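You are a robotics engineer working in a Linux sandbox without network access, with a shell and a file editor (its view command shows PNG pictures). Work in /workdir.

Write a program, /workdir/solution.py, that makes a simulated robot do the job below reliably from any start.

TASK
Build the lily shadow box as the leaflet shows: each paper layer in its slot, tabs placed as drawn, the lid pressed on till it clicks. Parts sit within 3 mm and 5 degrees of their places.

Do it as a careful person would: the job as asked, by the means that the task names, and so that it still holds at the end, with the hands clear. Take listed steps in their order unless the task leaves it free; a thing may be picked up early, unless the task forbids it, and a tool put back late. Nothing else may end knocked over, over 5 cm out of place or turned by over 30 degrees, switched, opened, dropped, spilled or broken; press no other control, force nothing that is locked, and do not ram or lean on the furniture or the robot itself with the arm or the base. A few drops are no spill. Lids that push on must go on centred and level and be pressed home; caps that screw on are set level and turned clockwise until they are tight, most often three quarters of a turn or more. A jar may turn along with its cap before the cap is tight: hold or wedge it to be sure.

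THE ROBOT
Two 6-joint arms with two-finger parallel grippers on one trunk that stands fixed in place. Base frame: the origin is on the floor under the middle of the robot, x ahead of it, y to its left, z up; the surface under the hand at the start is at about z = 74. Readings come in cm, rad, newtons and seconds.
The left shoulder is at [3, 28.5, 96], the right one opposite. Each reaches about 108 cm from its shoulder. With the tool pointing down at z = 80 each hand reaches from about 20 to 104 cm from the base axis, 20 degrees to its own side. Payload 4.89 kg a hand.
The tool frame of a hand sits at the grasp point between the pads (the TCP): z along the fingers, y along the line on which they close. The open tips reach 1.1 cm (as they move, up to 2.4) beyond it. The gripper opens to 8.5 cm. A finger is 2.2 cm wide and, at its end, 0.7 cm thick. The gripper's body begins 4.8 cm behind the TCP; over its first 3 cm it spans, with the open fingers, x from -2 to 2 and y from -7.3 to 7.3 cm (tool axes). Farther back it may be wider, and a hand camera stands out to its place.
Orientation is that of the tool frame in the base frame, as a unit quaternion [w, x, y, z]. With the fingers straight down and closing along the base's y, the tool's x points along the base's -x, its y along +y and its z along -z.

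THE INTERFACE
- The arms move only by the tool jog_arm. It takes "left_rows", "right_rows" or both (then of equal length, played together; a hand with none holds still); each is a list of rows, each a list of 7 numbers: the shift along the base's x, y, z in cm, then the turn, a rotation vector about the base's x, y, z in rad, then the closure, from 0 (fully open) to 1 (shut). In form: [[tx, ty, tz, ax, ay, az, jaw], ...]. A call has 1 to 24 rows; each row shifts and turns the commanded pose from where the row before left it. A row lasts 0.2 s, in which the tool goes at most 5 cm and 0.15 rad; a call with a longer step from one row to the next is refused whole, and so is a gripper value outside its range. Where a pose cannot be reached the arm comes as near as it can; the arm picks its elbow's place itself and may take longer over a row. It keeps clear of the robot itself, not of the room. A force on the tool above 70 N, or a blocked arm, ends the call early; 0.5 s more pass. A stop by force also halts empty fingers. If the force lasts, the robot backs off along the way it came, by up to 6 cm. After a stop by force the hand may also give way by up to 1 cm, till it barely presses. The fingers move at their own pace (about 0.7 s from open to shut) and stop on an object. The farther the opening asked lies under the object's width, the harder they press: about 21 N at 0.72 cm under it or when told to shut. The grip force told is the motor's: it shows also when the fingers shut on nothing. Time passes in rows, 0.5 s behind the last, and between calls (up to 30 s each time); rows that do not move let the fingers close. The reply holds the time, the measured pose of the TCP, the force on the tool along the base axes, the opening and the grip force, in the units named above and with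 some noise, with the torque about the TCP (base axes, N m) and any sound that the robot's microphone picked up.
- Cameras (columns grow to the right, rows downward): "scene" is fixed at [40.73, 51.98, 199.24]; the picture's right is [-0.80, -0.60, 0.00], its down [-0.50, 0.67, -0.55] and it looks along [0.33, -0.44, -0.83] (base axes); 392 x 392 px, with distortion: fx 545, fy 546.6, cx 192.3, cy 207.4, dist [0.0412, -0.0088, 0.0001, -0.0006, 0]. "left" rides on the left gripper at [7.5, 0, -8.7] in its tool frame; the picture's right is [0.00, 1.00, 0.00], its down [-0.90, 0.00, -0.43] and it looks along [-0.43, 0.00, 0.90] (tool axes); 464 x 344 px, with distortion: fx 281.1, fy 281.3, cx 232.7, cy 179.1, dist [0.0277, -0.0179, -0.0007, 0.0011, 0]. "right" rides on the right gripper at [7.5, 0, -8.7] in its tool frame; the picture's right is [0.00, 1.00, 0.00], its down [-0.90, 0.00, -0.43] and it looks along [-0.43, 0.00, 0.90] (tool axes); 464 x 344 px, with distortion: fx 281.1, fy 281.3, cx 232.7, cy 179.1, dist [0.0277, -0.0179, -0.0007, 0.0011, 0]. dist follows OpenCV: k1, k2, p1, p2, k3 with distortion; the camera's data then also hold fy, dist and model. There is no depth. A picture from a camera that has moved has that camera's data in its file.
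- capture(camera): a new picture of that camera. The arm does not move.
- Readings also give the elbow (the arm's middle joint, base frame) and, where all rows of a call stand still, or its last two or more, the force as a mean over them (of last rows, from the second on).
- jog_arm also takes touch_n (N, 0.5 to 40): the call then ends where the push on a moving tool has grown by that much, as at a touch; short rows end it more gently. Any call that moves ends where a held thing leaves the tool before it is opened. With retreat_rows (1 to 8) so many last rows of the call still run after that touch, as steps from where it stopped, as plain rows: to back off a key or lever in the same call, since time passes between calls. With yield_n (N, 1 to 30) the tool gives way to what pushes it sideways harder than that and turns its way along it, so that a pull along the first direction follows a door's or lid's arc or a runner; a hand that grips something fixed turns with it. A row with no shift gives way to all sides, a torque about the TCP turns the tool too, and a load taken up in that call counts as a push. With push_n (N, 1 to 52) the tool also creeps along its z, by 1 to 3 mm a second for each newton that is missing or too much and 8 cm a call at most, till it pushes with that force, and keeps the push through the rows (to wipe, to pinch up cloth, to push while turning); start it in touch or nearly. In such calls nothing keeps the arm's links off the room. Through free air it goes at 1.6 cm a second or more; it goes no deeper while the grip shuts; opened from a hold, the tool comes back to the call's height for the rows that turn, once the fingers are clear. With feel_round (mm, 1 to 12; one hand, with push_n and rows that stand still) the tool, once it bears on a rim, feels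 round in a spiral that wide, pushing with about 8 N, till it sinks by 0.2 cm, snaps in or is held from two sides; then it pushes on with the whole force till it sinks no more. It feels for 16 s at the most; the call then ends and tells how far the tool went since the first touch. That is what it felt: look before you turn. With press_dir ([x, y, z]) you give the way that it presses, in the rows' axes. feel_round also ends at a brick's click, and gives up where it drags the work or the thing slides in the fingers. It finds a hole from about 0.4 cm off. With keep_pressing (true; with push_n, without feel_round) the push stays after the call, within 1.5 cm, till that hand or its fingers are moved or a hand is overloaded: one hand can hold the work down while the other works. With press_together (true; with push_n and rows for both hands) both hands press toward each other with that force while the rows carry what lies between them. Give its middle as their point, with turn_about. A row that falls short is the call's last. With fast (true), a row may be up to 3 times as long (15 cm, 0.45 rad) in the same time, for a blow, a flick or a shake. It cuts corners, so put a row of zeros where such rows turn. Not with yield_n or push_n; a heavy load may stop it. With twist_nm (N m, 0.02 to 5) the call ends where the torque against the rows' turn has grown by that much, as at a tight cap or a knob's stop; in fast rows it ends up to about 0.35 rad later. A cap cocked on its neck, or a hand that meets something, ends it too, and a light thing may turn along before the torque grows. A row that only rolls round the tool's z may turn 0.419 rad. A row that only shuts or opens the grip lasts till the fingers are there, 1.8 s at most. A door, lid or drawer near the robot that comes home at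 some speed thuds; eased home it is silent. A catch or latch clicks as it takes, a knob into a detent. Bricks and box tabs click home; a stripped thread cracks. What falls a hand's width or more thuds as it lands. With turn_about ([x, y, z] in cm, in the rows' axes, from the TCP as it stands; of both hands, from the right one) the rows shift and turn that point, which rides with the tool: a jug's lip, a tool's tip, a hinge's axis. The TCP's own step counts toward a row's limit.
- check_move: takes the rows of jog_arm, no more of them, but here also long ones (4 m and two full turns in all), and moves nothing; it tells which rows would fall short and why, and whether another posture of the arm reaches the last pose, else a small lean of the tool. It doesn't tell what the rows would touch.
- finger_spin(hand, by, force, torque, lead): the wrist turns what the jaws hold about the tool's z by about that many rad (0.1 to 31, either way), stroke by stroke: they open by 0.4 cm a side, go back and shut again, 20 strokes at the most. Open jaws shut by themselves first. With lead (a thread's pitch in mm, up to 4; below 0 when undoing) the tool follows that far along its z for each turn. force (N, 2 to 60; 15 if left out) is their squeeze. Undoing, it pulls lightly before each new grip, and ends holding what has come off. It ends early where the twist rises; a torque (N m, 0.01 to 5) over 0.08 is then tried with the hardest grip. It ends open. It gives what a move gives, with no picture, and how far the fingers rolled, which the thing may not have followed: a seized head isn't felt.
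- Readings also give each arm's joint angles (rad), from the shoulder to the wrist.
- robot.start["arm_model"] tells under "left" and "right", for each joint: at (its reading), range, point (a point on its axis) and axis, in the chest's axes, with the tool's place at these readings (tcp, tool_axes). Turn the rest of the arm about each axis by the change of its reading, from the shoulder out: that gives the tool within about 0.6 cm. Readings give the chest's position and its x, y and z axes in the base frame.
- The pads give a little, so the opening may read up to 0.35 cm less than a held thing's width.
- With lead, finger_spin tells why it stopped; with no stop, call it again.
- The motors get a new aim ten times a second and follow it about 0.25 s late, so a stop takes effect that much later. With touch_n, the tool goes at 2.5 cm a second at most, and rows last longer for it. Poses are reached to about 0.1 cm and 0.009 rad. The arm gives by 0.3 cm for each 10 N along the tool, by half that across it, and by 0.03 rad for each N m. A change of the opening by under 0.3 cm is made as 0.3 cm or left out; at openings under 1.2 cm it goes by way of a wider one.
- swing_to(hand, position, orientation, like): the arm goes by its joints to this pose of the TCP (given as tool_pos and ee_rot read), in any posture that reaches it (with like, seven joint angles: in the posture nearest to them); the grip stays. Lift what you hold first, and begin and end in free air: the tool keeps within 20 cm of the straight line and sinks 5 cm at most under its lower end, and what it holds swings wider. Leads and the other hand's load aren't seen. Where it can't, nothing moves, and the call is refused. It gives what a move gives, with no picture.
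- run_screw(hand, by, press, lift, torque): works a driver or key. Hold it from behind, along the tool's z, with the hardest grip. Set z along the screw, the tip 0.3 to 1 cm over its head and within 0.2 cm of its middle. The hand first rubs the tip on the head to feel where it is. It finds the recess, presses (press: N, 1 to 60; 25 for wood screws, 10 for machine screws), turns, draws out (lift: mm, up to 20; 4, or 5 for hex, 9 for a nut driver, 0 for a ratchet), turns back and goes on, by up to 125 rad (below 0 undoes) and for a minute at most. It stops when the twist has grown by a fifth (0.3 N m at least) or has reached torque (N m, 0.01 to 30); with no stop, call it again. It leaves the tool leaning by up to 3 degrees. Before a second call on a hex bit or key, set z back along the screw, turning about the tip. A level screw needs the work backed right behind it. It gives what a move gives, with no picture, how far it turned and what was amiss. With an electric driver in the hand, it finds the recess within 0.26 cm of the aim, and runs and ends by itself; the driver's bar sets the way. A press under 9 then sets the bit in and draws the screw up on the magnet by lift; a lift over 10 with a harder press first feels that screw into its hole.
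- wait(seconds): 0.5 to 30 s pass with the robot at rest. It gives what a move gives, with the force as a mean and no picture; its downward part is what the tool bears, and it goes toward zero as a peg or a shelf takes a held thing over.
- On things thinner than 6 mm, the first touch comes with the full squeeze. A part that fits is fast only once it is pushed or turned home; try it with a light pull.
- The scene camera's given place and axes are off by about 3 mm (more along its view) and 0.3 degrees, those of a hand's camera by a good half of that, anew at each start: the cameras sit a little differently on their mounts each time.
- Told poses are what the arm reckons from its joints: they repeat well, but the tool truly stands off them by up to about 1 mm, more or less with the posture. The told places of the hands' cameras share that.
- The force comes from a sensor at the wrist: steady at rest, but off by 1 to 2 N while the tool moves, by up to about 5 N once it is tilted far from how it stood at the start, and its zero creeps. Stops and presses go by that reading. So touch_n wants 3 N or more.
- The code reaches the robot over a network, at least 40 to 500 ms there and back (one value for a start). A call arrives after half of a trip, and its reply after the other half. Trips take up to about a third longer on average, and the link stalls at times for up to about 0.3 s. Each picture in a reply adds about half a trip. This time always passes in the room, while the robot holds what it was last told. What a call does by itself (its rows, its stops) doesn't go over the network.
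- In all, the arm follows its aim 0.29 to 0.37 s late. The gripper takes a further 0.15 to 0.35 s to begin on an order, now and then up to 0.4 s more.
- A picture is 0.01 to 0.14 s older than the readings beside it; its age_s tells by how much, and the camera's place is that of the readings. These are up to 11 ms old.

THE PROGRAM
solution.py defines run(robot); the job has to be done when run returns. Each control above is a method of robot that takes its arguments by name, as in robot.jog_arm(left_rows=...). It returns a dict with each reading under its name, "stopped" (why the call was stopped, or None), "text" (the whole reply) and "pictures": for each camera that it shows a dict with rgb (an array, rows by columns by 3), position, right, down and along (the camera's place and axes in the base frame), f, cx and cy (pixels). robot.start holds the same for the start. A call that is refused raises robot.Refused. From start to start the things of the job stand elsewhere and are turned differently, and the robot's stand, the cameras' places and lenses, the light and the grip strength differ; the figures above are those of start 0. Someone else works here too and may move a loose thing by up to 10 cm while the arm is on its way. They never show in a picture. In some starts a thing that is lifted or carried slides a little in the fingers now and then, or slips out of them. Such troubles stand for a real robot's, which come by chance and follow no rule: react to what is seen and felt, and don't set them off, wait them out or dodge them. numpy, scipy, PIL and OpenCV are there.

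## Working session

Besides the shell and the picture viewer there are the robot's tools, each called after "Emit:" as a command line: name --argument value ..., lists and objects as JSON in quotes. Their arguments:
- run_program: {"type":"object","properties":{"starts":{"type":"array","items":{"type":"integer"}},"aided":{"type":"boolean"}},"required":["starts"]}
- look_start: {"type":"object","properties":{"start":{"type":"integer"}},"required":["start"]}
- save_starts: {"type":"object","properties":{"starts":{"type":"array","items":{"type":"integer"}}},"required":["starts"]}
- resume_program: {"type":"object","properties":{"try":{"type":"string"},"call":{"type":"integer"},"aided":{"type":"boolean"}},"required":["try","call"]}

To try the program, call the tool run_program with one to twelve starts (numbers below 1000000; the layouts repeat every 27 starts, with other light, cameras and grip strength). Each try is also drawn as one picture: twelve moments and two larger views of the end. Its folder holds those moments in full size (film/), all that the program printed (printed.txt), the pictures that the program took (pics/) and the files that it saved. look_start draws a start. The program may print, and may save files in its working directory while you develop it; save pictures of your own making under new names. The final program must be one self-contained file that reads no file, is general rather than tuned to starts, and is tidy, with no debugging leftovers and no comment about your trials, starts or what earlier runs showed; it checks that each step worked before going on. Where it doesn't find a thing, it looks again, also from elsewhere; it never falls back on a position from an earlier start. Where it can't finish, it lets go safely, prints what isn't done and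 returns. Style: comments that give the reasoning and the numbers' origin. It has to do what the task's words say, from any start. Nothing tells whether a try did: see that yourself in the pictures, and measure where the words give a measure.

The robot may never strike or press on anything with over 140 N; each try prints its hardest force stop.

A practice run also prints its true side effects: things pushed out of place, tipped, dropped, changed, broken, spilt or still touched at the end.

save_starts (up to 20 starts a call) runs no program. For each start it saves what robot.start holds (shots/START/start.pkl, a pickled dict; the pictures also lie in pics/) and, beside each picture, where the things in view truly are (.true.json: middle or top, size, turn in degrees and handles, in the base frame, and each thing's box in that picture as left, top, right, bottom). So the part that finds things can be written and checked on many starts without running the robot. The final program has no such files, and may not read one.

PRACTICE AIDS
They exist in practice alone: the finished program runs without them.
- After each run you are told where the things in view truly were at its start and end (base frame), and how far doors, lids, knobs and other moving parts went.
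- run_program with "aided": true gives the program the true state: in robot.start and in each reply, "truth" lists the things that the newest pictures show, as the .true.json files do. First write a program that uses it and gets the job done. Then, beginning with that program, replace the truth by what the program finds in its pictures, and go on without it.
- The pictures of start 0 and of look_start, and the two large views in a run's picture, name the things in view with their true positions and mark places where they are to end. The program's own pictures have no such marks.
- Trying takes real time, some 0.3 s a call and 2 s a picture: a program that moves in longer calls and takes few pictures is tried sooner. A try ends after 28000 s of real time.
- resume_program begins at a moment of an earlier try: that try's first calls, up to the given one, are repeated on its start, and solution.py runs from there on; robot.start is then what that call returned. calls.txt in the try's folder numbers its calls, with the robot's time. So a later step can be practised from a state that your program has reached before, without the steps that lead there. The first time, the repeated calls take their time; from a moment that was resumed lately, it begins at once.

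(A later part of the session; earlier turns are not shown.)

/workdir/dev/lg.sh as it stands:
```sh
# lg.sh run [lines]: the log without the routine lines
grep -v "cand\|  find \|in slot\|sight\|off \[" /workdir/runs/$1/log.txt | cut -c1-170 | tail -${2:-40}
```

Emit:
run_program --starts '[1012,1013,1014,1015,1016,1017,1018,1019,1020,1021,1022,1023]' --aided true

```text
start 1012: the program ran to its end; ended at 877 s after 380 calls; force stops 0; side effects: none; picture: runs/039_start1012/film.png
truly, at the start (base frame, cm): shadow box middle [92.6, 5.3, 80.4], turned 60.0 degrees; black paper layer middle [79.0, -30.0, 81.6], turned -101.0 degrees; green paper layer middle [77.1, 27.4, 81.6], turned -122.0 degrees; yellow paper layer middle [90.8, -32.2, 81.6], turned -101.0 degrees; red paper layer middle [67.3, 33.6, 81.6], turned -122.0 degrees; pink paper layer middle [84.9, -31.1, 81.6], turned -101.0 degrees; teal paper layer middle [82.2, 24.2, 81.6], turned -122.0 degrees; blue paper layer middle [72.4, 30.4, 81.6], turned -122.0 degrees; cream paper layer middle [73.1, -28.9, 81.6], turned -101.0 degrees; shadow box lid middle [73.7, 2.8, 76.9], turned -102.0 degrees; slotted rack middle [74.8, 28.9, 75.1], turned -122.0 degrees
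truly, at the end (base frame, cm): shadow box middle [73.2, 1.8, 80.4], turned 90.0 degrees; shadow box lid middle [73.2, 1.8, 88.9], turned -90.0 degrees; slotted rack middle [74.8, 28.9, 75.1], turned -122.0 degrees

start 1013: the program ran to its end; ended at 734 s after 422 calls; force stops 0; side effects: none; picture: runs/039_start1013/film.png
truly, at the start (base frame, cm): shadow box middle [91.9, 4.0, 80.4], turned -113.0 degrees; black paper layer middle [79.4, -21.8, 81.6], turned -58.0 degrees; green paper layer middle [78.2, 26.9, 81.6], turned -88.0 degrees; yellow paper layer middle [89.6, -15.5, 81.6], turned -58.0 degrees; red paper layer middle [66.6, 26.6, 81.6], turned -88.0 degrees; pink paper layer middle [84.5, -18.7, 81.6], turned -58.0 degrees; teal paper layer middle [84.2, 27.1, 81.6], turned -88.0 degrees; blue paper layer middle [72.6, 26.7, 81.6], turned -88.0 degrees; cream paper layer middle [74.3, -24.9, 81.6], turned -58.0 degrees; shadow box lid middle [68.0, 7.7, 76.9], turned -103.0 degrees; slotted rack middle [75.4, 26.8, 75.1], turned -88.0 degrees
truly, at the end (base frame, cm): shadow box middle [72.4, 2.2, 80.4], turned -90.0 degrees; black paper layer middle [69.3, 2.2, 81.8], turned -90.0 degrees; shadow box lid middle [72.4, 2.2, 88.9], turned 90.0 degrees; slotted rack middle [75.4, 26.8, 75.1], turned -88.0 degrees

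start 1014: the program ran to its end; ended at 810 s after 391 calls; force stops 0; side effects: none; picture: runs/039_start1014/film.png
truly, at the start (base frame, cm): shadow box middle [91.7, -2.4, 80.4], turned 156.0 degrees; black paper layer middle [73.9, -23.6, 81.6], turned -99.0 degrees; green paper layer middle [76.2, 17.3, 81.6], turned -77.0 degrees; yellow paper layer middle [85.7, -25.4, 81.6], turned -99.0 degrees; red paper layer middle [65.0, 14.7, 81.6], turned -77.0 degrees; pink paper layer middle [79.8, -24.5, 81.6], turned -99.0 degrees; teal paper layer middle [82.1, 18.6, 81.6], turned -77.0 degrees; blue paper layer middle [70.8, 16.0, 81.6], turned -77.0 degrees; cream paper layer middle [67.9, -22.7, 81.6], turned -99.0 degrees; shadow box lid middle [69.5, -1.1, 76.9], turned -175.0 degrees; slotted rack middle [73.5, 16.7, 75.1], turned -77.0 degrees
truly, at the end (base frame, cm): shadow box middle [69.8, -4.0, 80.4], turned 90.0 degrees; shadow box lid middle [69.8, -4.0, 88.9], turned -90.0 degrees

start 1015: the program ran to its end; ended at 861 s after 408 calls; force stops 0; side effects: none; picture: runs/039_start1015/film.png
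truly, at the start (base frame, cm): shadow box middle [83.8, -6.7, 80.4], turned 69.0 degrees; black paper layer middle [77.6, -29.5, 81.6], turned -84.0 degrees; green paper layer middle [91.8, 18.4, 81.6], turned -76.0 degrees; yellow paper layer middle [89.6, -28.3, 81.6], turned -84.0 degrees; red paper layer middle [80.6, 15.7, 81.6], turned -76.0 degrees; pink paper layer middle [83.6, -28.9, 81.6], turned -84.0 degrees; teal paper layer middle [97.7, 19.9, 81.6], turned -76.0 degrees; blue paper layer middle [86.5, 17.1, 81.6], turned -76.0 degrees; cream paper layer middle [71.7, -30.1, 81.6], turned -84.0 degrees; shadow box lid middle [68.6, 0.4, 76.9], turned -79.0 degrees; slotted rack middle [80.4, -29.2, 75.1], turned -84.0 degrees
truly, at the end (base frame, cm): shadow box middle [70.3, -2.1, 80.4], turned 90.0 degrees; shadow box lid middle [70.3, -2.1, 88.9], turned -90.0 degrees

start 1016: the program ran to its end; ended at 837 s after 407 calls; force stops 0; side effects: none; picture: runs/039_start1016/film.png
truly, at the start (base frame, cm): shadow box middle [88.9, 4.0, 80.4], turned 87.0 degrees; black paper layer middle [87.3, -18.8, 81.6], turned -94.0 degrees; green paper layer middle [80.2, 29.1, 81.6], turned -88.0 degrees; yellow paper layer middle [99.3, -19.7, 81.6], turned -94.0 degrees; red paper layer middle [68.7, 28.7, 81.6], turned -88.0 degrees; pink paper layer middle [93.3, -19.2, 81.6], turned -94.0 degrees; teal paper layer middle [86.2, 29.3, 81.6], turned -88.0 degrees; blue paper layer middle [74.7, 28.9, 81.6], turned -88.0 degrees; cream paper layer middle [81.3, -18.3, 81.6], turned -94.0 degrees; shadow box lid middle [72.1, -0.2, 76.9], turned 136.0 degrees; slotted rack middle [77.4, 29.0, 75.1], turned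 -88.0 degrees
truly, at the end (base frame, cm): shadow box middle [73.7, 2.3, 80.4], turned 90.0 degrees; shadow box lid middle [73.7, 2.3, 88.9], turned -90.0 degrees

start 1017: the program ran to its end; ended at 776 s after 364 calls; force stops 0; side effects: none; picture: runs/039_start1017/film.png
truly, at the start (base frame, cm): shadow box middle [88.7, -0.1, 80.4], turned 34.0 degrees; black paper layer middle [76.2, -27.6, 81.6], turned -102.0 degrees; green paper layer middle [79.6, 22.9, 81.6], turned -76.0 degrees; yellow paper layer middle [88.0, -30.2, 81.6], turned -102.0 degrees; red paper layer middle [68.4, 20.1, 81.6], turned -76.0 degrees; pink paper layer middle [82.1, -28.9, 81.6], turned -102.0 degrees; teal paper layer middle [85.4, 24.4, 81.6], turned -76.0 degrees; blue paper layer middle [74.2, 21.6, 81.6], turned -76.0 degrees; cream paper layer middle [70.4, -26.4, 81.6], turned -102.0 degrees; shadow box lid middle [70.0, -6.0, 76.9], turned -120.0 degrees; slotted rack middle [78.9, -28.2, 75.1], turned -102.0 degrees; slotted rack middle [76.9, 22.3, 75.1], turned -76.0 degrees
truly, at the end (base frame, cm): shadow box middle [72.2, 0.0, 80.4], turned 90.0 degrees; shadow box lid middle [72.2, 0.0, 88.9], turned -90.0 degrees

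start 1018: the program ran to its end; ended at 788 s after 425 calls; force stops 0; side effects: none; picture: runs/039_start1018/film.png
truly, at the start (base frame, cm): shadow box middle [81.9, -1.2, 80.4], turned -93.0 degrees; black paper layer middle [82.9, -22.1, 81.6], turned -94.0 degrees; green paper layer middle [91.1, 22.8, 81.6], turned -85.0 degrees; yellow paper layer middle [94.9, -23.0, 81.6], turned -94.0 degrees; red paper layer middle [79.6, 21.8, 81.6], turned -85.0 degrees; pink paper layer middle [88.9, -22.6, 81.6], turned -94.0 degrees; teal paper layer middle [97.1, 23.3, 81.6], turned -85.0 degrees; blue paper layer middle [85.5, 22.3, 81.6], turned -85.0 degrees; cream paper layer middle [76.9, -21.7, 81.6], turned -94.0 degrees; shadow box lid middle [67.1, 1.9, 76.9], turned -112.0 degrees
truly, at the end (base frame, cm): shadow box middle [73.5, 0.1, 80.4], turned -90.0 degrees; black paper layer middle [70.3, 0.0, 81.8], turned -90.0 degrees; green paper layer middle [71.2, 0.0, 81.8], turned -90.0 degrees; yellow paper layer middle [72.1, 0.1, 81.8], turned -90.0 degrees; red paper layer middle [73.0, 0.1, 81.8], turned -90.0 degrees; shadow box lid middle [73.5, 0.1, 88.9], turned -90.0 degrees

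start 1019: the program ran to its end; ended at 936 s after 440 calls; force stops 0; side effects: none; picture: runs/039_start1019/film.png
truly, at the start (base frame, cm): shadow box middle [90.6, -6.2, 80.4], turned 151.0 degrees; black paper layer middle [83.0, -31.4, 81.6], turned -70.0 degrees; green paper layer middle [88.0, 22.2, 81.6], turned -84.0 degrees; yellow paper layer middle [94.3, -27.4, 81.6], turned -70.0 degrees; red paper layer middle [76.5, 21.0, 81.6], turned -84.0 degrees; pink paper layer middle [88.7, -29.4, 81.6], turned -70.0 degrees; teal paper layer middle [93.9, 22.9, 81.6], turned -84.0 degrees; blue paper layer middle [82.4, 21.6, 81.6], turned -84.0 degrees; cream paper layer middle [77.4, -33.5, 81.6], turned -70.0 degrees; shadow box lid middle [69.2, -8.4, 76.9], turned 179.0 degrees; slotted rack middle [85.2, 21.9, 75.1], turned -84.0 degrees
truly, at the end (base frame, cm): shadow box middle [72.3, 0.0, 80.4], turned 90.0 degrees; shadow box lid middle [72.3, 0.0, 88.9], turned -90.0 degrees

start 1020: the program ran to its end; ended at 885 s after 410 calls; force stops 0; side effects: none; picture: runs/039_start1020/film.png
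truly, at the start (base frame, cm): shadow box middle [86.7, 2.9, 80.4], turned -4.0 degrees; black paper layer middle [75.1, -26.3, 81.6], turned -84.0 degrees; green paper layer middle [89.0, 29.9, 81.6], turned -105.0 degrees; yellow paper layer middle [87.0, -25.0, 81.6], turned -84.0 degrees; red paper layer middle [77.8, 32.8, 81.6], turned -105.0 degrees; pink paper layer middle [81.0, -25.7, 81.6], turned -84.0 degrees; teal paper layer middle [94.8, 28.3, 81.6], turned -105.0 degrees; blue paper layer middle [83.6, 31.2, 81.6], turned -105.0 degrees; cream paper layer middle [69.1, -27.0, 81.6], turned -84.0 degrees; shadow box lid middle [68.5, 7.4, 76.9], turned -64.0 degrees; slotted rack middle [86.3, 30.6, 75.1], turned -105.0 degrees; slotted rack middle [77.8, -26.0, 75.1], turned -84.0 degrees
truly, at the end (base frame, cm): shadow box middle [73.2, 2.1, 80.4], turned 90.0 degrees; shadow box lid middle [73.2, 2.1, 88.9], turned -90.0 degrees

start 1021: the program ran to its end; ended at 841 s after 439 calls; force stops 0; side effects: none; picture: runs/039_start1021/film.png
truly, at the start (base frame, cm): shadow box middle [89.2, 6.6, 80.4], turned 57.0 degrees; black paper layer middle [82.6, -16.6, 81.6], turned -104.0 degrees; green paper layer middle [91.1, 39.6, 81.6], turned -72.0 degrees; yellow paper layer middle [94.3, -19.4, 81.6], turned -104.0 degrees; red paper layer middle [80.1, 35.9, 81.6], turned -72.0 degrees; pink paper layer middle [88.4, -18.0, 81.6], turned -104.0 degrees; teal paper layer middle [96.7, 41.5, 81.6], turned -72.0 degrees; blue paper layer middle [85.8, 37.8, 81.6], turned -72.0 degrees; cream paper layer middle [76.8, -15.2, 81.6], turned -104.0 degrees; shadow box lid middle [69.7, 7.1, 76.9],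 turned -53.0 degrees
truly, at the end (base frame, cm): shadow box middle [71.1, 6.2, 80.4], turned 90.0 degrees

start 1022: the program ran to its end; ended at 829 s after 399 calls; force stops 0; side effects: none; picture: runs/039_start1022/film.png
truly, at the start (base frame, cm): shadow box middle [97.6, -2.9, 80.4], turned -12.0 degrees; black paper layer middle [74.5, -23.2, 81.6], turned -91.0 degrees; green paper layer middle [81.1, 21.7, 81.6], turned -74.0 degrees; yellow paper layer middle [86.5, -23.5, 81.6], turned -91.0 degrees; red paper layer middle [70.1, 18.4, 81.6], turned -74.0 degrees; pink paper layer middle [80.5, -23.3, 81.6], turned -91.0 degrees; teal paper layer middle [86.9, 23.3, 81.6], turned -74.0 degrees; blue paper layer middle [75.8, 20.1, 81.6], turned -74.0 degrees; cream paper layer middle [68.5, -23.1, 81.6], turned -91.0 degrees; shadow box lid middle [73.4, -6.6, 76.9], turned 171.0 degrees; slotted rack middle [78.5, 20.9, 75.1], turned -74.0 degrees; slotted rack middle [77.3, -23.3, 75.1], turned -91.0 degrees
truly, at the end (base frame, cm): shadow box middle [72.3, -2.4, 80.4], turned -90.0 degrees; black paper layer middle [69.2, -2.4, 81.8], turned -90.0 degrees; green paper layer middle [70.1, -2.4, 81.8], turned -90.0 degrees; yellow paper layer middle [71.0, -2.3, 81.8], turned -90.0 degrees; red paper layer middle [71.9, -2.4, 81.8], turned -90.0 degrees; pink paper layer middle [72.8, -2.4, 81.8], turned -90.0 degrees; teal paper layer middle [73.7, -2.4, 81.8], turned -90.0 degrees; blue paper layer middle [74.6, -2.3, 81.8], turned -90.0 degrees; shadow box lid middle [72.3, -2.4, 88.9], turned 90.0 degrees

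start 1023: the program ran to its end; ended at 827 s after 436 calls; force stops 0; side effects: none; picture: runs/039_start1023/film.png
truly, at the start (base frame, cm): shadow box middle [87.8, 11.4, 80.4], turned 51.0 degrees; black paper layer middle [87.0, -16.9, 81.6], turned -90.0 degrees; green paper layer middle [90.4, 32.4, 81.6], turned -90.0 degrees; yellow paper layer middle [99.0, -17.0, 81.6], turned -90.0 degrees; red paper layer middle [78.8, 32.4, 81.6], turned -90.0 degrees; pink paper layer middle [93.0, -16.9, 81.6], turned -90.0 degrees; teal paper layer middle [96.4, 32.4, 81.6], turned -90.0 degrees; blue paper layer middle [84.8, 32.4, 81.6], turned -90.0 degrees; cream paper layer middle [81.0, -16.8, 81.6], turned -90.0 degrees; shadow box lid middle [70.0, -4.7, 76.9], turned -86.0 degrees
truly, at the end (base frame, cm): shadow box middle [72.2, 3.9, 80.4], turned 90.0 degrees; shadow box lid middle [72.2, 3.9, 88.9], turned -90.0 degrees
```

```bash
cd /workdir; python dev/mg.py '039_*' | cut -c1-250; sh dev/lg.sh 039_start1021 25
```

```text
start1012 home (0.7, 'cream') err 0.16 sight (0.76, 'cream') enter 8 lid ['True 1.00 0.07'] vote 11 fail 0 rake 0 ho 0 felt 1 stop 0 press 1 []
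start1013 home (0.77, 'green') err 0.13 sight (0.82, 'pink') enter 9 lid ['True 0.99 0.07'] vote 8 fail 0 rake 0 ho 0 felt 1 stop 0 press 1 ['blue@72/26/104']
start1014 home (0.08, 'pink') err 0.13 sight (0.83, 'cream') enter 8 lid ['True 0.96 0.05'] vote 8 fail 0 rake 0 ho 0 felt 1 stop 0 press 1 []
start1015 home (0.68, 'pink') err 0.11 sight (0.76, 'black') enter 8 lid ['True 0.98 0.05'] vote 11 fail 0 rake 0 ho 0 felt 1 stop 0 press 1 []
start1016 home (0.63, 'cream') err 0.16 sight (0.77, 'black') enter 8 lid ['True 0.99 0.11'] vote 9 fail 0 rake 0 ho 0 felt 1 stop 0 press 1 []
start1017 home (0.67, 'cream') err 0.14 sight (0.78, 'pink') enter 8 lid ['True 0.98 0.08'] vote 13 fail 0 rake 0 ho 0 felt 1 stop 0 press 1 []
start1018 home (0.78, 'green') err 0.13 sight (0.82, 'black') enter 8 lid ['True 0.98 0.06'] vote 10 fail 0 rake 0 ho 0 felt 1 stop 0 press 1 []
start1019 home (0.74, 'green') err 0.17 sight (0.76, 'black') enter 8 lid ['True 0.97 0.05'] vote 9 fail 0 rake 0 ho 0 felt 1 stop 0 press 1 []
start1020 home (0.74, 'green') err 0.17 sight (0.79, 'pink') enter 8 lid ['True 1.00 0.09'] vote 6 fail 0 rake 0 ho 0 felt 1 stop 0 press 1 []
start1021 home (0.69, 'cream') err 0.12 sight (0.63, 'cream') enter 8 lid ['True 0.95 0.07'] vote 12 fail 0 rake 0 ho 0 felt 1 stop 0 press 1 []
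start1022 home (0.74, 'black') err 0.16 sight (0.75, 'cream') enter 8 lid ['True 0.98 0.09'] vote 1 fail 0 rake 0 ho 0 felt 1 stop 0 press 1 ['teal@87/25/92']
start1023 home (0.66, 'cream') err 0.16 sight (0.82, 'cream') enter 8 lid ['True 0.98 0.03'] vote 9 fail 0 rake 0 ho 0 felt 1 stop 0 press 1 []
288     entered [-0.04 10.25  0.07] [0.6 0.4 0.4]
292     down [-0.03  0.06  0.06] [-0.4 -0.2  4.5]
299   home? yellow 0.74 ERR [-0.03  0.02 -0.  ] tilt 0/0
308 took green 0 0.41
320     entered [ 0.05 10.2   0.04] [-0.1  0.1  0.4]
324     down [-0.03  0.04  0.03] [-0.2  0.2  4.5]
331   home? green 0.82 ERR [-0.01  0.01  0.01] tilt 0/0
340 took black 0 0.41
352     entered [ 0.03 10.18  0.09] [0.1 0.2 0.1]
356     down [0.07 0.05 0.05] [0.3 0.8 5. ]
363   home? black 0.88 ERR [-0.03 -0.   -0.  ] tilt 0/0
363   pick lid left thick 1.4 drawback 0.0 cost -0.5 [0.   0.   6.29] lean 0.00
370   confirm lid 1.00 445 [-0.08 -0.07  0.04 -0.    0.    0.  ] ERR [-0.04 -0.05  0.04] tilt 0/0
373   lift cost 0.0 [ 0.   0.   2.5 -0.  -0.   0. ]
375   lift [ 0.04 -0.01  2.58] [0. 0. 0.] 1.39 stands False weight 1.4
391   lid touch 0.20162466108494925 [-0.7 -0.7  1.4]
392    [heard: snap]
392   lid pressed -0.1783753389150604 [-3.5  0.6 21.8] True True
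398       TRUTH shadow box lid [71.2, 6.1, 90.2] -> [71.1, 6.2, 88.9] -90.0 0
399   confirm lid 0.95 920 [ 0.   -0.    0.04  0.   -0.   -0.  ] ERR [-0.01  0.02  0.07] tilt 0/0
399   home? lid True 0.95 0.07
399 slide rack right right 7 7 [ 81.32 -18.09  -1.81] [ 85.3  -17.07  -1.8 ]
416       TRUTH rack right [81.3, -18.3, 75.1] -> [85.3, -17.0, 75.1] -103.0 0
417 slide rack left left 6 6 [84.53 38.45 -1.24] [88.38 38.81 -1.25]
434       TRUTH rack left [84.6, 38.4, 75.1] -> [88.4, 38.4, 75.1] -72.0 0
```

View /workdir/runs/039_start1021/film.png

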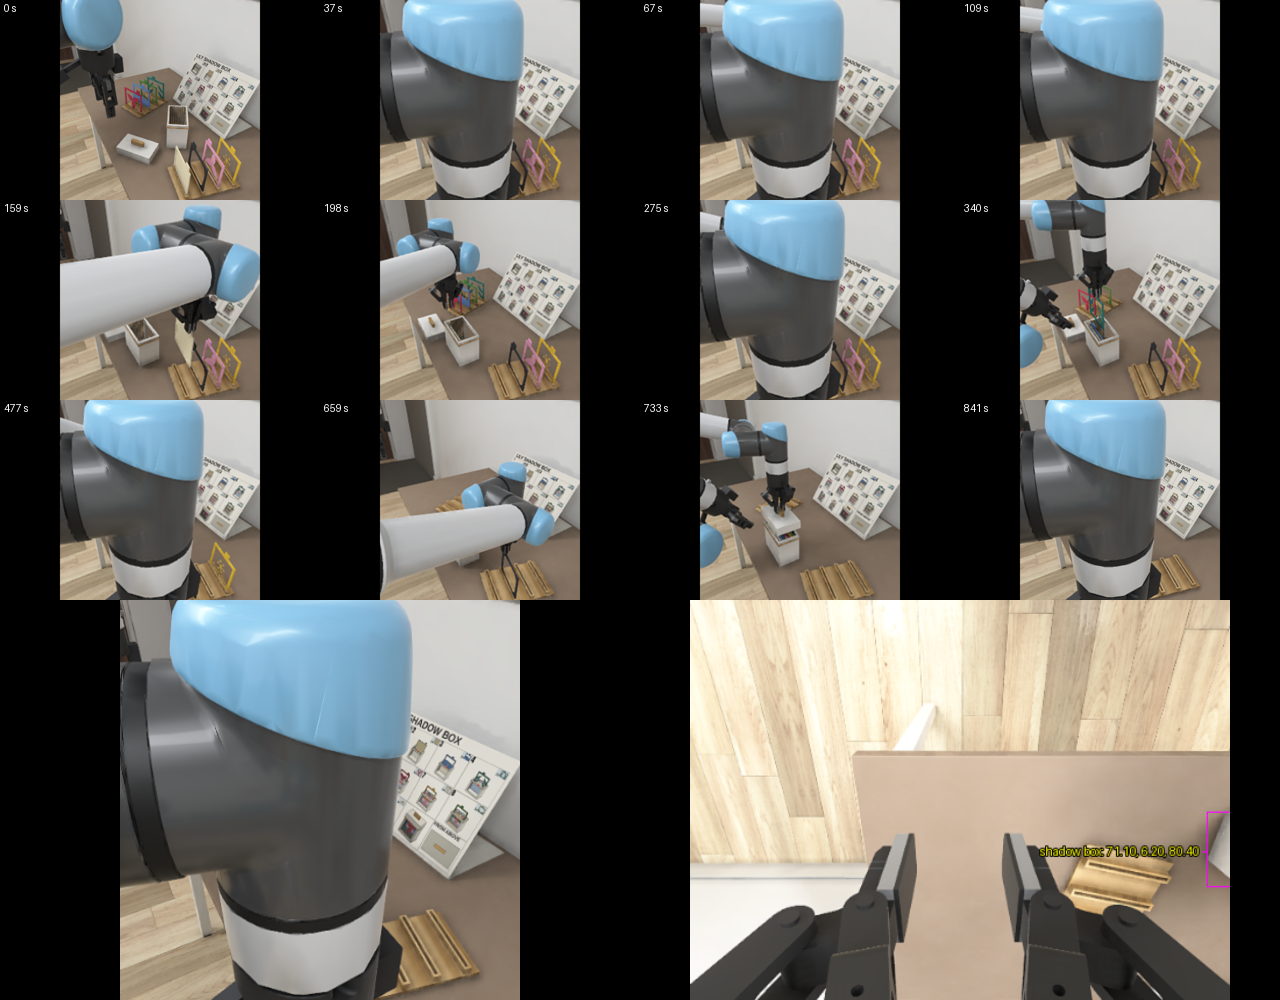

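```bash
cd /workdir; grep -n "vote" runs/039_start1022/log.txt; grep -h "vote" runs/03[0-9]_*/log.txt | awk '{printf "%.0f ", $4}'; echo; grep -n -B8 -A22 "home? pink" runs/039_start1014/log.txt | cut -c1-170 | head -70
```

```text
1: 11 window vote 1.4134299
16: 66 window vote 11.285149
10 12 -9 11 -11 12 7 12 -12 11 8 13 8 16 -13 11 12 11 15 14 -19 10 7 10 7 12 -14 11 -12 10 -14 11 -10 12 12 12 14 10 7 11 -14 10 -15 10 -30 11 -21 9 8 14 -11 11 -25 11 15 14 3 13 12 12 -16 11 8 12 -8 11 -22 11 -13 9 -13 13 13 10 -9 10 6 10 -19 12 1 11 -11 9 
50-176   sight pink 0 0.96 ['0.93'] [-0.08 -0.   -0.17  0.   -0.    0.  ] ERR [-0.02  0.08  0.04] tilt 0/0
51-180   sight pink 0 0.90 ['1.00'] [ 0.06 -0.    0.02 -0.    0.   -0.  ] ERR [0.   0.02 0.01] tilt 0/0
52-180     off [-0.11 12.36 -0.04]
53-181     off [ 0.05 12.51 -0.06]
54-182     entered [ 0.06 10.35 -0.02] [-0.1  0.3  0.4]
55-184   sight pink 0 0.89 ['1.00'] [ 0.02  0.    0.03 -0.   -0.   -0.  ] ERR [ 0.02 -0.   -0.01] tilt 0/0
56-186     down [0.01 0.04 0.11] [-0.3  0.1  0.8]
57-193   find shadow box [69.77 -4.03  1.57] moved 0.02 sup 0.99 seen 1658 err [-0.03 -0.03 -0.09]
58:193   home? pink 0.08 ERR [-0.08 -0.03 -0.01] tilt 0/0
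59-208   find shadow box [69.75 -4.02  1.57] moved 0.03 sup 0.98 seen 2189 err [-0.05 -0.02 -0.13]
60-208   find rack right [ 76.56 -24.01  -1.72] moved 0.06 sup 0.95 seen 2790 err [-0.04 -0.01  0.21]
61-208   find rack left [73.47 16.62 -1.34] moved 0.11 sup 0.93 seen 2915 err [-0.03 -0.08  0.04]
62-208   in slot? pink 0.73 sup 0.84 ERR [-0.06 -0.05  0.02] tilt 0/0 yaw 90
63-208   in slot? pink 0.93 sup 0.53 ERR [ 0.29 -0.01 -0.04] tilt 0/0 yaw 86
64-208   in slot? pink 0.81 sup 0.39 ERR [ 0.78 -0.    0.02] tilt 0/0 yaw 82
65-208   in slot? pink 0.25 sup 0.43 ERR [ 1.24  0.01 -0.  ] tilt 0/0 yaw 78
66-208   in slot? pink 0.57 sup 0.73 ERR [-0.06 -0.02  0.  ] tilt 0/0 yaw -90
67-216   in slot? pink 0.88 sup 0.86 ERR [-0.07 -0.06  0.05] tilt 0/0 yaw 90
68-216   in slot? pink 0.90 sup 0.48 ERR [ 0.3   0.01 -0.05] tilt 0/0 yaw 86
69-216   in slot? pink 0.59 sup 0.40 ERR [ 0.77 -0.07  0.03] tilt 0/0 yaw 82
70-222   find rack left [73.57 16.61 -1.35] moved 0.11 sup 0.88 seen 1212 err [ 0.07 -0.09 -0.07]
71-225 took red 0 0.4
72-232   sight red 0 0.90 ['0.95'] [-0.05  0.   -0.17  0.   -0.    0.  ] ERR [0.02 0.03 0.08] tilt 0/0
73-236   sight red 0 0.91 ['0.94'] [0.02 0.   0.01 0.   0.   0.  ] ERR [0.02 0.01 0.1 ] tilt 0/0
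74-236     off [ 0.07 12.43 -0.08]
75-237     off [ 0.12 12.31 -0.04]
76-238     off [-0.08 12.45  0.15]
77-239     off [ 0.03 12.41 -0.08]
78-240     entered [ 0.01 10.2  -0.04] [ 1.  -0.1 -0.6]
79-242   sight red 0 0.88 ['0.99'] [-0.02  0.    0.    0.   -0.   -0.  ] ERR [0.05 0.03 0.02] tilt 0/0
80-244     down [-0.02  0.12  0.08] [-0.3  1.1  3.3]
```

```bash
cd /workdir; cat src/30_vision.py
```

```text
# ----------------------------------------------------------------------------------------------
# Seeing: a coarse search by colour, then a fit of the parts' edges in one or more pictures.
# ----------------------------------------------------------------------------------------------
# How far things may be off a guess, along and about x, y and z:
ON_TABLE = (0.6, 0.6, 0.05, 0, 0, 0.05)             # a thing that stands on the table,
ANYHOW = (0.6, 0.6, 0.6, 0.1, 0.1, 0.1)             # one that has fallen,
NEARLY = (0.2, 0.2, 0.2, 0.015, 0.015, 0.015)       # one that was fitted before,
IN_RACK = (0.25, 0.05, 0.4, 0.03, 0.02, 0)          # a layer that leans in its rail,
IN_HAND = (0.5, 0, 0.3, 0, 0.08, 0)                 # a thing that lies flat between the pads (tool axes),
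MOUNT = (0.2, 0.2, 0.4, 0.004, 0.004, 0.004)        # a camera on its mount,
SWAY = (0.07, 0.07, 0.07, 0.0007, 0.0007, 0.0007)   # and the arm under it, in one picture.
TAB_SHOWS = 0.22    # see tab_shows
FOUND, SURE = 0.55, 0.75    # supports: a part in full view has 0.75 or more, one that is partly covered less


class Guess:
    """A pose to be fitted, with how far it may be off (0: not at all) along and about the axes
    of a pivot, which is the pose itself unless another is given."""

    def __init__(self, T, spread=(0,) * 6, pivot=None):
        self.place(T, spread, pivot)

    def place(self, T, spread=(0,) * 6, pivot=None):
        self.prior = T if pivot is None else pivot
        self.offset, self.spread, self.change = inverse(self.prior) @ T, np.array(spread, float), np.zeros(6)

    @property
    def pivot(self):
        return self.prior @ pose(self.change[:3], self.change[3:])

    @property
    def T(self):
        return self.pivot @ self.offset


class Body(Guess):
    """A part at a guessed pose. After a fit, support is the share of its edges in view that were
    found where the pose puts them, and seen is the length of those in pixels."""

    def __init__(self, shape, T, spread=(0,) * 6, pivot=None):
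        super().__init__(T, spread, pivot)
        self.shape, self.support, self.seen = shape, 0.0, 0.0

    @property
    def points(self):
        return apply(self.T, self.shape.points)

    @property
    def middle(self):
        return apply(self.T, self.shape.middle)


class Camera:
    """How a camera sits off its told place, and the colour in which it last showed the table."""

    def __init__(self):
        self.mount, self.table_tint = Guess(np.eye(4)), None


def gripper_solids(width):
    """Hull of a gripper in its tool frame: the two pads, finger links, knuckles, body, camera."""
    tip, solids = tip_reach(width), []
    for half, thick, back in ((1.1, 0.7, 0), (1.5, 2.0, 1.8), (1.3, 4.0, 4.3)):
        for sign in (1, -1):
            corners = [-half, sign * width / 2, tip - 7.5], [half, sign * (width / 2 + thick), tip - back]
            solids.append(np.sort(corners, axis=0))
    solids += [cuboid((2.0, 5.3 + width / 4), (-6.3, -4.8)), cuboid((2.0, 6.4 + width / 9), (-10.3, -6.3))]
    return np.array(solids + [cuboid((4.0, 4.0), (-30, -7.8)), ((2.0, -3.0, -12.0), (10.0, 3.0, -7.5))])


def tip_reach(width):
    """How far the finger tips stand beyond the TCP: 2.4 cm shut, 1.1 cm open, on an arc between."""
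    return 2.4 - 1.3 * (width / 8.5) ** 2.5


def hidden(points, eye, T, solids):
    """Which of the points are hidden from the eye by cuboids given in the frame T."""
    back = inverse(T)
    points = apply(back, points)
    rays = apply(back, eye) - points + 1e-9
    out = np.zeros(len(points), bool)
    for low, high in solids:
        a, b = (low - points) / rays, (high - points) / rays
        enter, leave = np.minimum(a, b).max(axis=1), np.maximum(a, b).min(axis=1)
        out |= (enter < leave) & (leave > 0) & (enter < 1)
    return out


def sample(image, uv):
    uv = np.asarray(uv, np.float32)
    return cv2.remap(image, uv[..., 0], uv[..., 1], cv2.INTER_CUBIC, borderMode=cv2.BORDER_REPLICATE)


class View:
    """A picture, its camera, and the grippers ([(tool pose, opening)]) that may be in the way."""

    def __init__(self, picture, camera, grippers):
        self.told = frame(picture["position"], np.array(picture["right"]), picture["along"])
        self.mount = camera.mount
        self.sway = Guess(np.eye(4), SWAY)
        self.focal = np.array([picture["f"], picture.get("fy", picture["f"])])
        self.centre = np.array([picture["cx"], picture["cy"]])
        self.distortion = picture.get("dist", np.zeros(5))
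        self.blockers = [(T, gripper_solids(width)[:-1] + [[-0.2], [0.2]]) for T, width in grippers]
        rgb = np.asarray(picture["rgb"], np.float32) + 2
        self.size = np.array(rgb.shape[1::-1])
        red, blue, green = camera.table_tint = self.table_tint(rgb, camera.table_tint)
        self.image = rgb / np.exp(5 * green + np.array([red, 0, blue], np.float32)).astype(np.float32)
        self.glare = rgb.max(axis=-1) > 248
        self.features = {}

    @property
    def T(self):
        return self.told @ self.mount.T @ self.sway.T

    def project(self, points):
        """Pixels of base-frame points, and which of them lie in the picture."""
        p = apply(inverse(self.T), points)
        depth = np.maximum(p[..., 2], 0.1)
        x, y = np.clip(p[..., 0] / depth, -1.5, 1.5), np.clip(p[..., 1] / depth, -1.5, 1.5)
        k1, k2, p1, p2, k3 = self.distortion
        r2 = x * x + y * y
        radial = 1 + r2 * (k1 + r2 * (k2 + r2 * k3))
        uv = self.centre + self.focal * np.stack([x * radial + 2 * p1 * x * y + p2 * (r2 + 2 * x * x),
                                                  y * radial + p1 * (r2 + 2 * y * y) + 2 * p2 * x * y], -1)
        return uv, (p[..., 2] > 2) & ((uv > 2) & (uv < self.size - 3)).all(axis=-1)

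    def sees(self, points, bodies=()):
        """Which points lie in the picture and behind neither a gripper nor one of the bodies."""
        ok = self.project(points)[1]
        eye = self.T[:3, 3]
        for T, solids in self.blockers:
            ok[ok] = ~hidden(points[ok], eye, T, solids)
        for body in bodies:
            behind = np.flatnonzero(ok)[hidden(points[ok], eye, body.T, body.shape.solids)]
            if len(behind):
                ok[behind] = ~hidden(points[behind], eye, body.T, body.shape.pieces)
        return ok

    def behind(self, points):
        """Where the lines of sight through the points meet the table's level."""
        eye = self.T[:3, 3]
        return eye + (points - eye) * (eye[2] - TABLE_Z) / np.maximum(eye[2] - points[:, 2:], 0.1)

    def table_tint(self, rgb, last):
        """The commonest colour where the table top is in the picture, as log(red / green),
        log(blue / green) and a fifth of log(green). A camera keeps its colour cast, so after its
        first picture, which shows mostly bare table, only colours near the last one count."""
        points = all_of(np.arange(64, 100, 0.7), np.arange(-55, 55, 0.7), [TABLE_Z])
        uv, inside = self.project(points)
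        uv = np.round(uv[inside]).astype(int)
        pixels = cv2.GaussianBlur(rgb, (0, 0), 1)
        logs = np.log(pixels[uv[:, 1], uv[:, 0]] if len(uv) > 200 else pixels[::8, ::8].reshape(-1, 3))
        tints = np.column_stack([logs[:, 0] - logs[:, 1], logs[:, 2] - logs[:, 1], 0.2 * logs[:, 1]])
        if last is not None:
            tints = tints[(np.abs(tints - last) < (0.06, 0.06, 0.12)).all(axis=1)]
            if len(tints) < 30:
                return last
        tries = tints[::len(tints) // 100 + 1]
        for _ in range(4):
            weights = np.exp(-((tints - tries[:, None]) ** 2).sum(axis=2) / (2 * 0.03 ** 2))
            tries = weights @ tints / weights.sum(axis=1, keepdims=True)
        return tries[weights.sum(axis=1).argmax()]

    def feature(self, name):
        """An image that is high where the picture is light, warm, cold, or of one of the COLOURS."""
        if not self.features:
            r, g, b = np.moveaxis(cv2.GaussianBlur(self.image, (0, 0), 0.6), -1, 0)
            warm = 3 * (r - b) / (r + b)
            self.features = {"light": np.minimum((g + b) / 2, 1.8), "warm": warm, "cold": -warm}
            tint = np.stack([np.log(r / g), np.log(b / g), np.log(g)], -1)
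            odds = {}
            for colour, (rg, bg, level) in COLOURS.items():
                # Strong colours fade with blur and glare, so they get a wider range than pale ones.
                spread = 0.06 + 0.22 * np.hypot(rg + 0.07, bg - 0.07)
                off = (tint - [rg, bg, np.log(level)]) / [spread, spread, 0.35]
                odds[colour] = np.exp(-0.5 * (off ** 2).sum(axis=-1))
            total = sum(odds.values()) + 0.02
            self.features.update({colour: (o / total).astype(np.float32) for colour, o in odds.items()})
            self.features["glare"] = self.features["white"] * self.glare
            # Overexposed, cream looks white. In the shade the table's light makes it warmer as it gets darker.
            off = np.linalg.norm(tint[..., :2] - (-0.035, -0.075) - tint[..., 2:] * (-0.1, 0.13), axis=-1) / 0.035
            shaded = (np.exp(-0.5 * off ** 2) * (g > 1)).astype(np.float32)
            self.features["cream"] = np.maximum(self.features["cream"] + self.features["glare"], shaded)
            # Its bright upper faces are nearly white too, but less blue.
            pale = self.features["cream"] + self.features["white"] * np.clip((0.11 - tint[..., 1]) / 0.04, 0, 1)
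            self.features["pale"] = np.minimum(pale, 1)
            self.features["paper"] = sum(self.features[colour] for colour in TABS)
        return self.features[name]

    def shows(self, colour, whites):
        """An image that is 1 where the colour is the likeliest one. Glare on the white bodies isn't cream."""
        image = self.feature(colour)
        if colour == "cream":
            known = np.zeros_like(image)
            for body in whites:
                cv2.fillConvexPoly(known, cv2.convexHull(self.project(body.points)[0].astype(np.int32)), 1)
            image = image - self.feature("glare") * cv2.dilate(known, np.ones((5, 5)))
        return np.clip(3 * image - 0.9, 0, 1)


def over_table(points, table):
    front, right, left = table
    return (points[..., 0] > front) & (points[..., 1] > right) & (points[..., 1] < left)


def search(shape, views, base, half, angles, count=1, apart=2, cell=0.5):
    """Slide the shape's marks over the xy plane of `base` (+-half) and turn them about its z.
    Returns the best distinct places as [(score, pose)]."""
    margin = int(max(np.hypot(*p[:2]) for p, _, _ in shape.marks) / cell) + 2
    nx, ny = (int(h / cell) for h in half)
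    xs, ys = (np.arange(-n - margin, n + margin + 1) * cell for n in (nx, ny))
    plane = np.stack([*np.meshgrid(xs, ys, indexing="ij"), np.zeros((len(xs), len(ys)))], -1)
    maps = {}
    for z in {p[2] for p, _, _ in shape.marks}:
        points = apply(base, plane + z * Z)
        looks = [(v, v.project(points)[0], v.sees(points.reshape(-1, 3)).reshape(plane.shape[:2])) for v in views]
        seen = sum(ok.astype(np.float32) for _, _, ok in looks)
        for colour in {c for p, c, _ in shape.marks if p[2] == z}:
            # Out of sight counts as plain table.
            plain = float(colour in ("light", "table"))
            total = sum((sample(v.feature(colour), uv) - plain) * ok for v, uv, ok in looks)
            maps[z, colour] = total / np.maximum(seen, 1)
    scores = np.zeros((len(angles), 2 * nx + 1, 2 * ny + 1), np.float32)
    for score, angle in zip(scores, angles):
        turn = pose(turn=angle * Z)[:2, :2]
        for p, colour, weight in shape.marks:
            i, j = margin + np.round(turn @ p[:2] / cell).astype(int)
            score += weight * maps[p[2], colour][i:i + 2 * nx + 1, j:j + 2 * ny + 1]
    found, apart = [], int(apart / cell)
    for _ in range(count):
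        k, i, j = np.unravel_index(scores.argmax(), scores.shape)
        found.append((float(scores[k, i, j]), base @ pose(((i - nx) * cell, (j - ny) * cell, 0), angles[k] * Z)))
        scores[:, max(i - apart, 0):i + apart + 1, max(j - apart, 0):j + apart + 1] = -9
    return found


def search_space(shape, views, middle, half, scenery, whites, table, guesses, count=8, cell=0.5):
    """Poses for a part that may lie anyhow within +-half of a point. Each cell of that space is
    rated by how many of the views that see it show the part's colour there; the marks are then
    moved through the cells from many random beginnings. Returns the best poses, and the guesses,
    as [(score, pose)]."""
    axes = [np.arange(m - h, m + h, cell) for m, h in zip(middle, half)] + [TABLE_Z + np.arange(-0.8, 29, cell)]
    cells, size = all_of(*axes), np.array([len(axis) for axis in axes])
    marks, colours, weights = map(np.array, zip(*shape.marks))
    ratings = {colour: np.zeros(len(cells), np.float32) for colour in dict.fromkeys(colours)}
    pixels, inside = zip(*(v.project(cells) for v in views))
    pixels, inside = np.array(pixels, np.float32).reshape(len(views), size[0], -1, 2), np.array(inside)
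    for colour, rating in ratings.items():
        shows = np.array([sample(v.shows(colour, whites), uv).ravel() for v, uv in zip(views, pixels)]) * inside
        some = (shows.sum(axis=0) > 0.25 * inside.sum(axis=0)) & (cells[:, 2] > TABLE_Z - 0.5)
        seen = np.array([v.sees(cells[some], scenery) for v in views])
        if colour in ("cream", "white"):        # a bright floor looks like these
            seen &= [over_table(v.behind(cells[some]), table) for v in views]
        rating[some] = ((shows[:, some] * seen).sum(axis=0) / np.maximum(seen.sum(axis=0) + 0.5, 2.5)) ** 2
    first = np.array([list(ratings).index(colour) for colour in colours]) * len(cells)
    own = marks[weights > 0]
    centre, rng = own.mean(axis=0), np.random.default_rng(0)
    corners = np.concatenate([all_of(*np.transpose(solid)) for solid in shape.solids]) - centre

    def rate(turns, places, blur):
        """Scores of these poses of the marks' centre, after lifting them out of the table."""
        places[:, 2] = np.maximum(places[:, 2], TABLE_Z - (turns[:, 2] @ corners.T).min(axis=1))
        spots = (marks - centre) @ turns.transpose(0, 2, 1) + places[:, None]
        index = np.clip(np.rint((spots - cells[0]) / cell).astype(int), 0, size - 1)
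        return blurred[blur][first + index @ (size[1] * size[2], size[2], 1)] @ weights * over_table(places, table)

    def climb(turns, places, blur, stride):
        scores = rate(turns, places, blur)
        for stride in np.geomspace(stride, stride / 4, 80):
            new = (Rotation.from_rotvec(rng.normal(0, stride / 8, places.shape)).as_matrix() @ turns,
                   places + rng.normal(0, stride, places.shape))
            new_scores = rate(*new, blur)
            better = new_scores > scores
            turns[better], places[better], scores[better] = new[0][better], new[1][better], new_scores[better]
        return turns, places, scores

    def best(turns, places, scores, count, apart):
        """So many distinct poses at one spot, and half as many elsewhere, as a spot may only look right."""
        chosen = []
        for k in np.argsort(-scores):
            away = np.linalg.norm(places[chosen] - places[k], axis=1)
            unlike = away + 7 * np.abs(turns[chosen] - turns[k]).max(axis=(1, 2))
            if len(chosen) < 1.5 * count and (away < 12).sum() < count and (unlike > apart).all():
                chosen.append(k)
        return turns[chosen], places[chosen], scores[chosen]

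    blurred = {blur: np.concatenate([gaussian_filter(r.reshape(size), blur / cell).ravel() for r in ratings.values()])
               for blur in (0.6, 0.2)}
    odds = ratings[colours[0]].astype(float) ** 2 * over_table(cells, table) + 1e-12
    # A fallen part mostly stands about as it was held (the first guess), or lies on a face.
    quarters, many = Rotation.create_group("O").as_matrix(), 7000
    anyhow = Rotation.from_quat(rng.normal(size=(many, 4))).as_matrix()
    as_held = Rotation.from_rotvec(rng.normal(0, 0.3, (many, 3))).as_matrix() @ guesses[0][:3, :3]
    lying = Rotation.from_rotvec(rng.uniform(0, 7, (many, 1)) * Z).as_matrix() @ rng.choice(quarters, many)
    turns = np.concatenate([anyhow, as_held, lying])
    places = cells[rng.choice(len(cells), len(turns), p=odds / odds.sum())]
    places -= np.einsum("nij,nj->ni", turns, rng.choice(own, len(turns)) - centre)
    keep = np.argsort(-rate(turns, places, 0.6))[:600]
    turns, places, _ = best(*climb(turns[keep], places[keep], 0.6, 0.9), 16, 3)
    # A part that fits one way nearly fits when turned over or by a quarter, so try all those.
    turns, places = (turns[:, None] @ quarters).reshape(-1, 3, 3), places.repeat(len(quarters), axis=0)
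    found = best(*climb(turns, places, 0.2, 0.35), count, 2)
    return ([(score, frame(place - R @ centre, R[:, 0], R[:, 2])) for R, place, score in zip(*found)]
            + [(rate(T[None, :3, :3], apply(T, [centre]), 0.2)[0], T) for T in guesses])


def find_edges(view, body, others, reach):
    """Look across each visible edge sample of the body, within reach pixels, for the edge in the
    picture. Returns the samples' points, outward normals in the picture, the offsets found along
    these, their weights (0 where nothing was found) and the edge length that each stands for."""
    shape, T = body.shape, body.T
    points = apply(T, shape.edges[:, 0])
    along, face1, face2 = (shape.edges[:, k] @ T[:3, :3].T for k in (1, 2, 3))
    to_eye = view.T[:3, 3] - points
    to_eye /= np.linalg.norm(to_eye, axis=1, keepdims=True)
    shows1, shows2 = (face1 * to_eye).sum(axis=1), (face2 * to_eye).sum(axis=1)
    use = np.where(shape.creases, shows1 > 0.15, shows1 * shows2 < 0)
    use[use] = view.sees((points + 0.06 * (face1 + face2) + 0.3 * to_eye)[use], [body, *others])
    outward = np.where(shape.creases[:, None], face2, face1 + face2)[use]
    points, along, cues = points[use], along[use], shape.cues[use]
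    if not len(points):
        return points, np.zeros((0, 2)), *np.zeros((3, 0))
    uv = view.project(points)[0]
    tangent = view.project(points + 0.4 * along)[0] - uv
    length = np.linalg.norm(tangent, axis=1)
    tangent /= length[:, None] + 1e-9
    normal = tangent[:, ::-1] * [1, -1]
    normal *= np.sign(((view.project(points + 0.1 * outward)[0] - uv) * normal).sum(axis=1))[:, None]

    offsets = np.arange(-reach - 1, reach + 1.01, 0.5)
    lines = [uv[:, None] + offsets[:, None] * normal[:, None] + s * tangent[:, None] for s in (-1.2, 0, 1.2)]
    if reach > 2:       # far from the answer, only an edge of the right kind will do
        profile = np.zeros(lines[0].shape[:2])
        for cue in set(cues):
            profile[cues == cue] = np.mean([sample(view.feature(cue), line[cues == cue]) for line in lines], axis=0)
        slope = profile[:, :-2] - profile[:, 2:]
    else:               # near it, the plain colour change places the edge without bias
        profile = np.mean([sample(view.image, line) for line in lines], axis=0)
        slope = np.linalg.norm(profile[:, :-2] - profile[:, 2:], axis=-1)
    offsets = offsets[2:-2]
    before, middle, after = slope[:, :-2], slope[:, 1:-1], slope[:, 2:]
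    peaks = np.where((middle >= before) & (middle > after), middle, 0) * np.exp(-(offsets / reach) ** 2 / 2)
    best = np.arange(len(points)), peaks.argmax(axis=1)
    before, middle, after = before[best], middle[best], after[best]
    offset = offsets[best[1]] + np.clip(0.25 * (after - before) / (2 * middle - before - after + 1e-9), -0.5, 0.5)
    weight = np.clip((peaks[best] - 0.025) / 0.1, 0, 1)     # camera grain gives slopes up to about 0.025
    return points, normal, offset, weight, np.minimum(length, 5)


def fit(views, bodies, scenery=(), reaches=(8, 6, 4, 3, 2, 1.5, 1.5)):
    """Move the bodies and cameras, as far as their spreads allow, till the bodies' edges lie on
    the pictures' (robust Gauss-Newton). The scenery only hides things."""
    guesses = list({id(g): g for g in [*bodies, *(v.mount for v in views), *(v.sway for v in views)]}.values())
    column = {id(g): slice(6 * k, 6 * k + 6) for k, g in enumerate(guesses)}
    stiffness = np.concatenate([1 / np.maximum(g.spread, 1e-7) ** 2 for g in guesses])
    for reach in reaches:
        rows, offsets, weights, lengths, owners = [], [], [], [], []
        for view, (index, body) in itertools.product(views, enumerate(bodies)):
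            others = [b for b in [*bodies, *scenery] if b is not body]
            points, normal, offset, weight, length = find_edges(view, body, others, reach)
            seen, own = apply(inverse(view.T), points), apply(inverse(body.pivot), points)
            # How the edge moves along its normal in the picture as the point moves before the camera.
            pull = np.column_stack([normal, -(normal * seen[:, :2]).sum(axis=1) / seen[:, 2]])
            pull *= view.focal[0] / seen[:, 2:]
            own_pull = pull @ view.T[:3, :3].T @ body.pivot[:3, :3]
            row = np.zeros((len(points), len(stiffness)))
            row[:, column[id(body)]] = np.hstack([own_pull, np.cross(own, own_pull)])
            row[:, column[id(view.mount)]] = row[:, column[id(view.sway)]] = -np.hstack([pull, np.cross(seen, pull)])
            for table, values in zip((rows, offsets, weights, lengths, owners),
                                     (row, offset, weight, length, np.full(len(points), index))):
                table.append(values)
        rows, offsets, weights, lengths, owners = map(np.concatenate, (rows, offsets, weights, lengths, owners))
        so_far, move = np.concatenate([g.change for g in guesses]), np.zeros(len(stiffness))
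        for scale in np.geomspace(reach, 0.25 * reach, 5):
            trust = weights * lengths / (1 + ((offsets - rows @ move) / scale) ** 2) ** 2
            move = np.linalg.solve((rows.T * trust) @ rows + np.diag(stiffness),
                                   rows.T @ (trust * offsets) - stiffness * so_far)
        for g in guesses:
            g.change = g.change + move[column[id(g)]]
    hits = (np.abs(offsets - rows @ move) < 0.7) * np.minimum(2 * weights, 1) * lengths
    for index, body in enumerate(bodies):
        body.seen = hits[owners == index].sum()
        body.support = body.seen / max(lengths[owners == index].sum(), 1)


def sideways_support(shape, T, views, scenery):
    """A layer's frame is nearly square, so it may pass for one at T when it is turned by a quarter."""
    centre = pose((0, -(LAYER_HEIGHT + TAB_HEIGHT) / 2, 0))
    bodies = [Body(shape, T @ centre @ pose(turn=turn * Z) @ inverse(centre), (0.6, 0.6, 0.1, 0, 0, 0.05), T @ centre)
              for turn in (np.pi / 2, -np.pi / 2)]
    for body in bodies:
        fit(views, [body], scenery)
    return max(body.support for body in bodies)


def tab_shows(name, T, views, scenery):
    """How clearly the views agree on the layer's colour at the tab of a layer at T, and not just above it.
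    That is 0.4 or more where the layer is there, and seldom over 0.2 if it is a slot off or turned round."""

    def colour_at(heights, quantile):
        points = apply(T, all_of(TABS[name] + np.array([-0.7, 0, 0.7]), heights, [0]))
        shares = [sample(v.feature("pale" if name == "cream" else name), v.project(points)[0][None]).mean()
                  for v in views if v.sees(points, scenery).all()]
        return np.quantile(shares, quantile) ** 2 if len(shares) > 1 else 0

    # Seen from straight above, the tab lies behind the points over it, so few views may show those clear.
    return colour_at((-1.1, -0.5), 0.25) - colour_at((0.8, 1.3), 0.1)


def window_in_front(views, box, scenery):
    """Above 0 if the window is on the side of the box that its pose calls the front. Across the
    window's border the colour changes by 0.3 of the table's or more, on the back wall by 0.1 at most."""
    border = [((sign * WINDOW_HALF, z), (-sign, 0)) for sign in (1, -1) for z in np.linspace(2.6, 10.2, 10)]
    border += [((x, WINDOW_BOTTOM), (0, 1)) for x in np.linspace(-5, 5, 12)]
    spots, inward = np.moveaxis(np.array(border), 1, 0)
    vote = 0.0
    for view, sign, y in itertools.product(views, (1, -1), (BOX_HALF[1] + 0.05, BOX_INNER[1] - 0.05)):
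        pair = [apply(box.T, np.insert(spots + d * inward, 1, -sign * y, axis=1)) for d in (0.45, -0.4)]
        inside, outside = (sample(view.image, view.project(points)[0][None])[0] for points in pair)
        seen = view.sees(pair[0], [box, *scenery]) & view.sees(pair[1], [box, *scenery])
        vote += sign * (np.minimum(np.linalg.norm(inside - outside, axis=1), 0.4) - 0.2)[seen].sum()
    return vote


def table_edges(views):
    """The x of the table's front edge and the y of its right and left edges: the lines along which
    the colour changes most steadily. An edge that doesn't show counts as at the end of the view."""

    def edge(across, along, axes):
        points = all_of(across, along, [TABLE_Z])[:, axes].reshape(len(across), len(along), 3)
        change, seen = np.zeros((2, len(across) - 4))
        for view in views:
            colours = sample(view.image, view.project(points)[0])
            ok = view.sees(points.reshape(-1, 3)).reshape(points.shape[:2])
            ok = ok[4:] & ok[:-4]
            change += (np.minimum(np.linalg.norm(colours[4:] - colours[:-4], axis=-1), 0.2) * ok).sum(axis=1)
            seen += ok.sum(axis=1)
        change = change / np.maximum(seen, 15)
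        best = np.argmax(change > 0.9 * change.max()) if change.max() > 0.12 else np.flatnonzero(seen >= 15)[-1]
        return across[best + 2]

    # Each is looked for from the table outward.
    front = edge(np.arange(72, 48, -0.5), np.arange(-50, 50, 1.0), [0, 1, 2])
    return front, *(edge(sign * np.arange(52, 75, 0.5), front + np.arange(2, 25, 0.5), [1, 0, 2]) for sign in (-1, 1))
```

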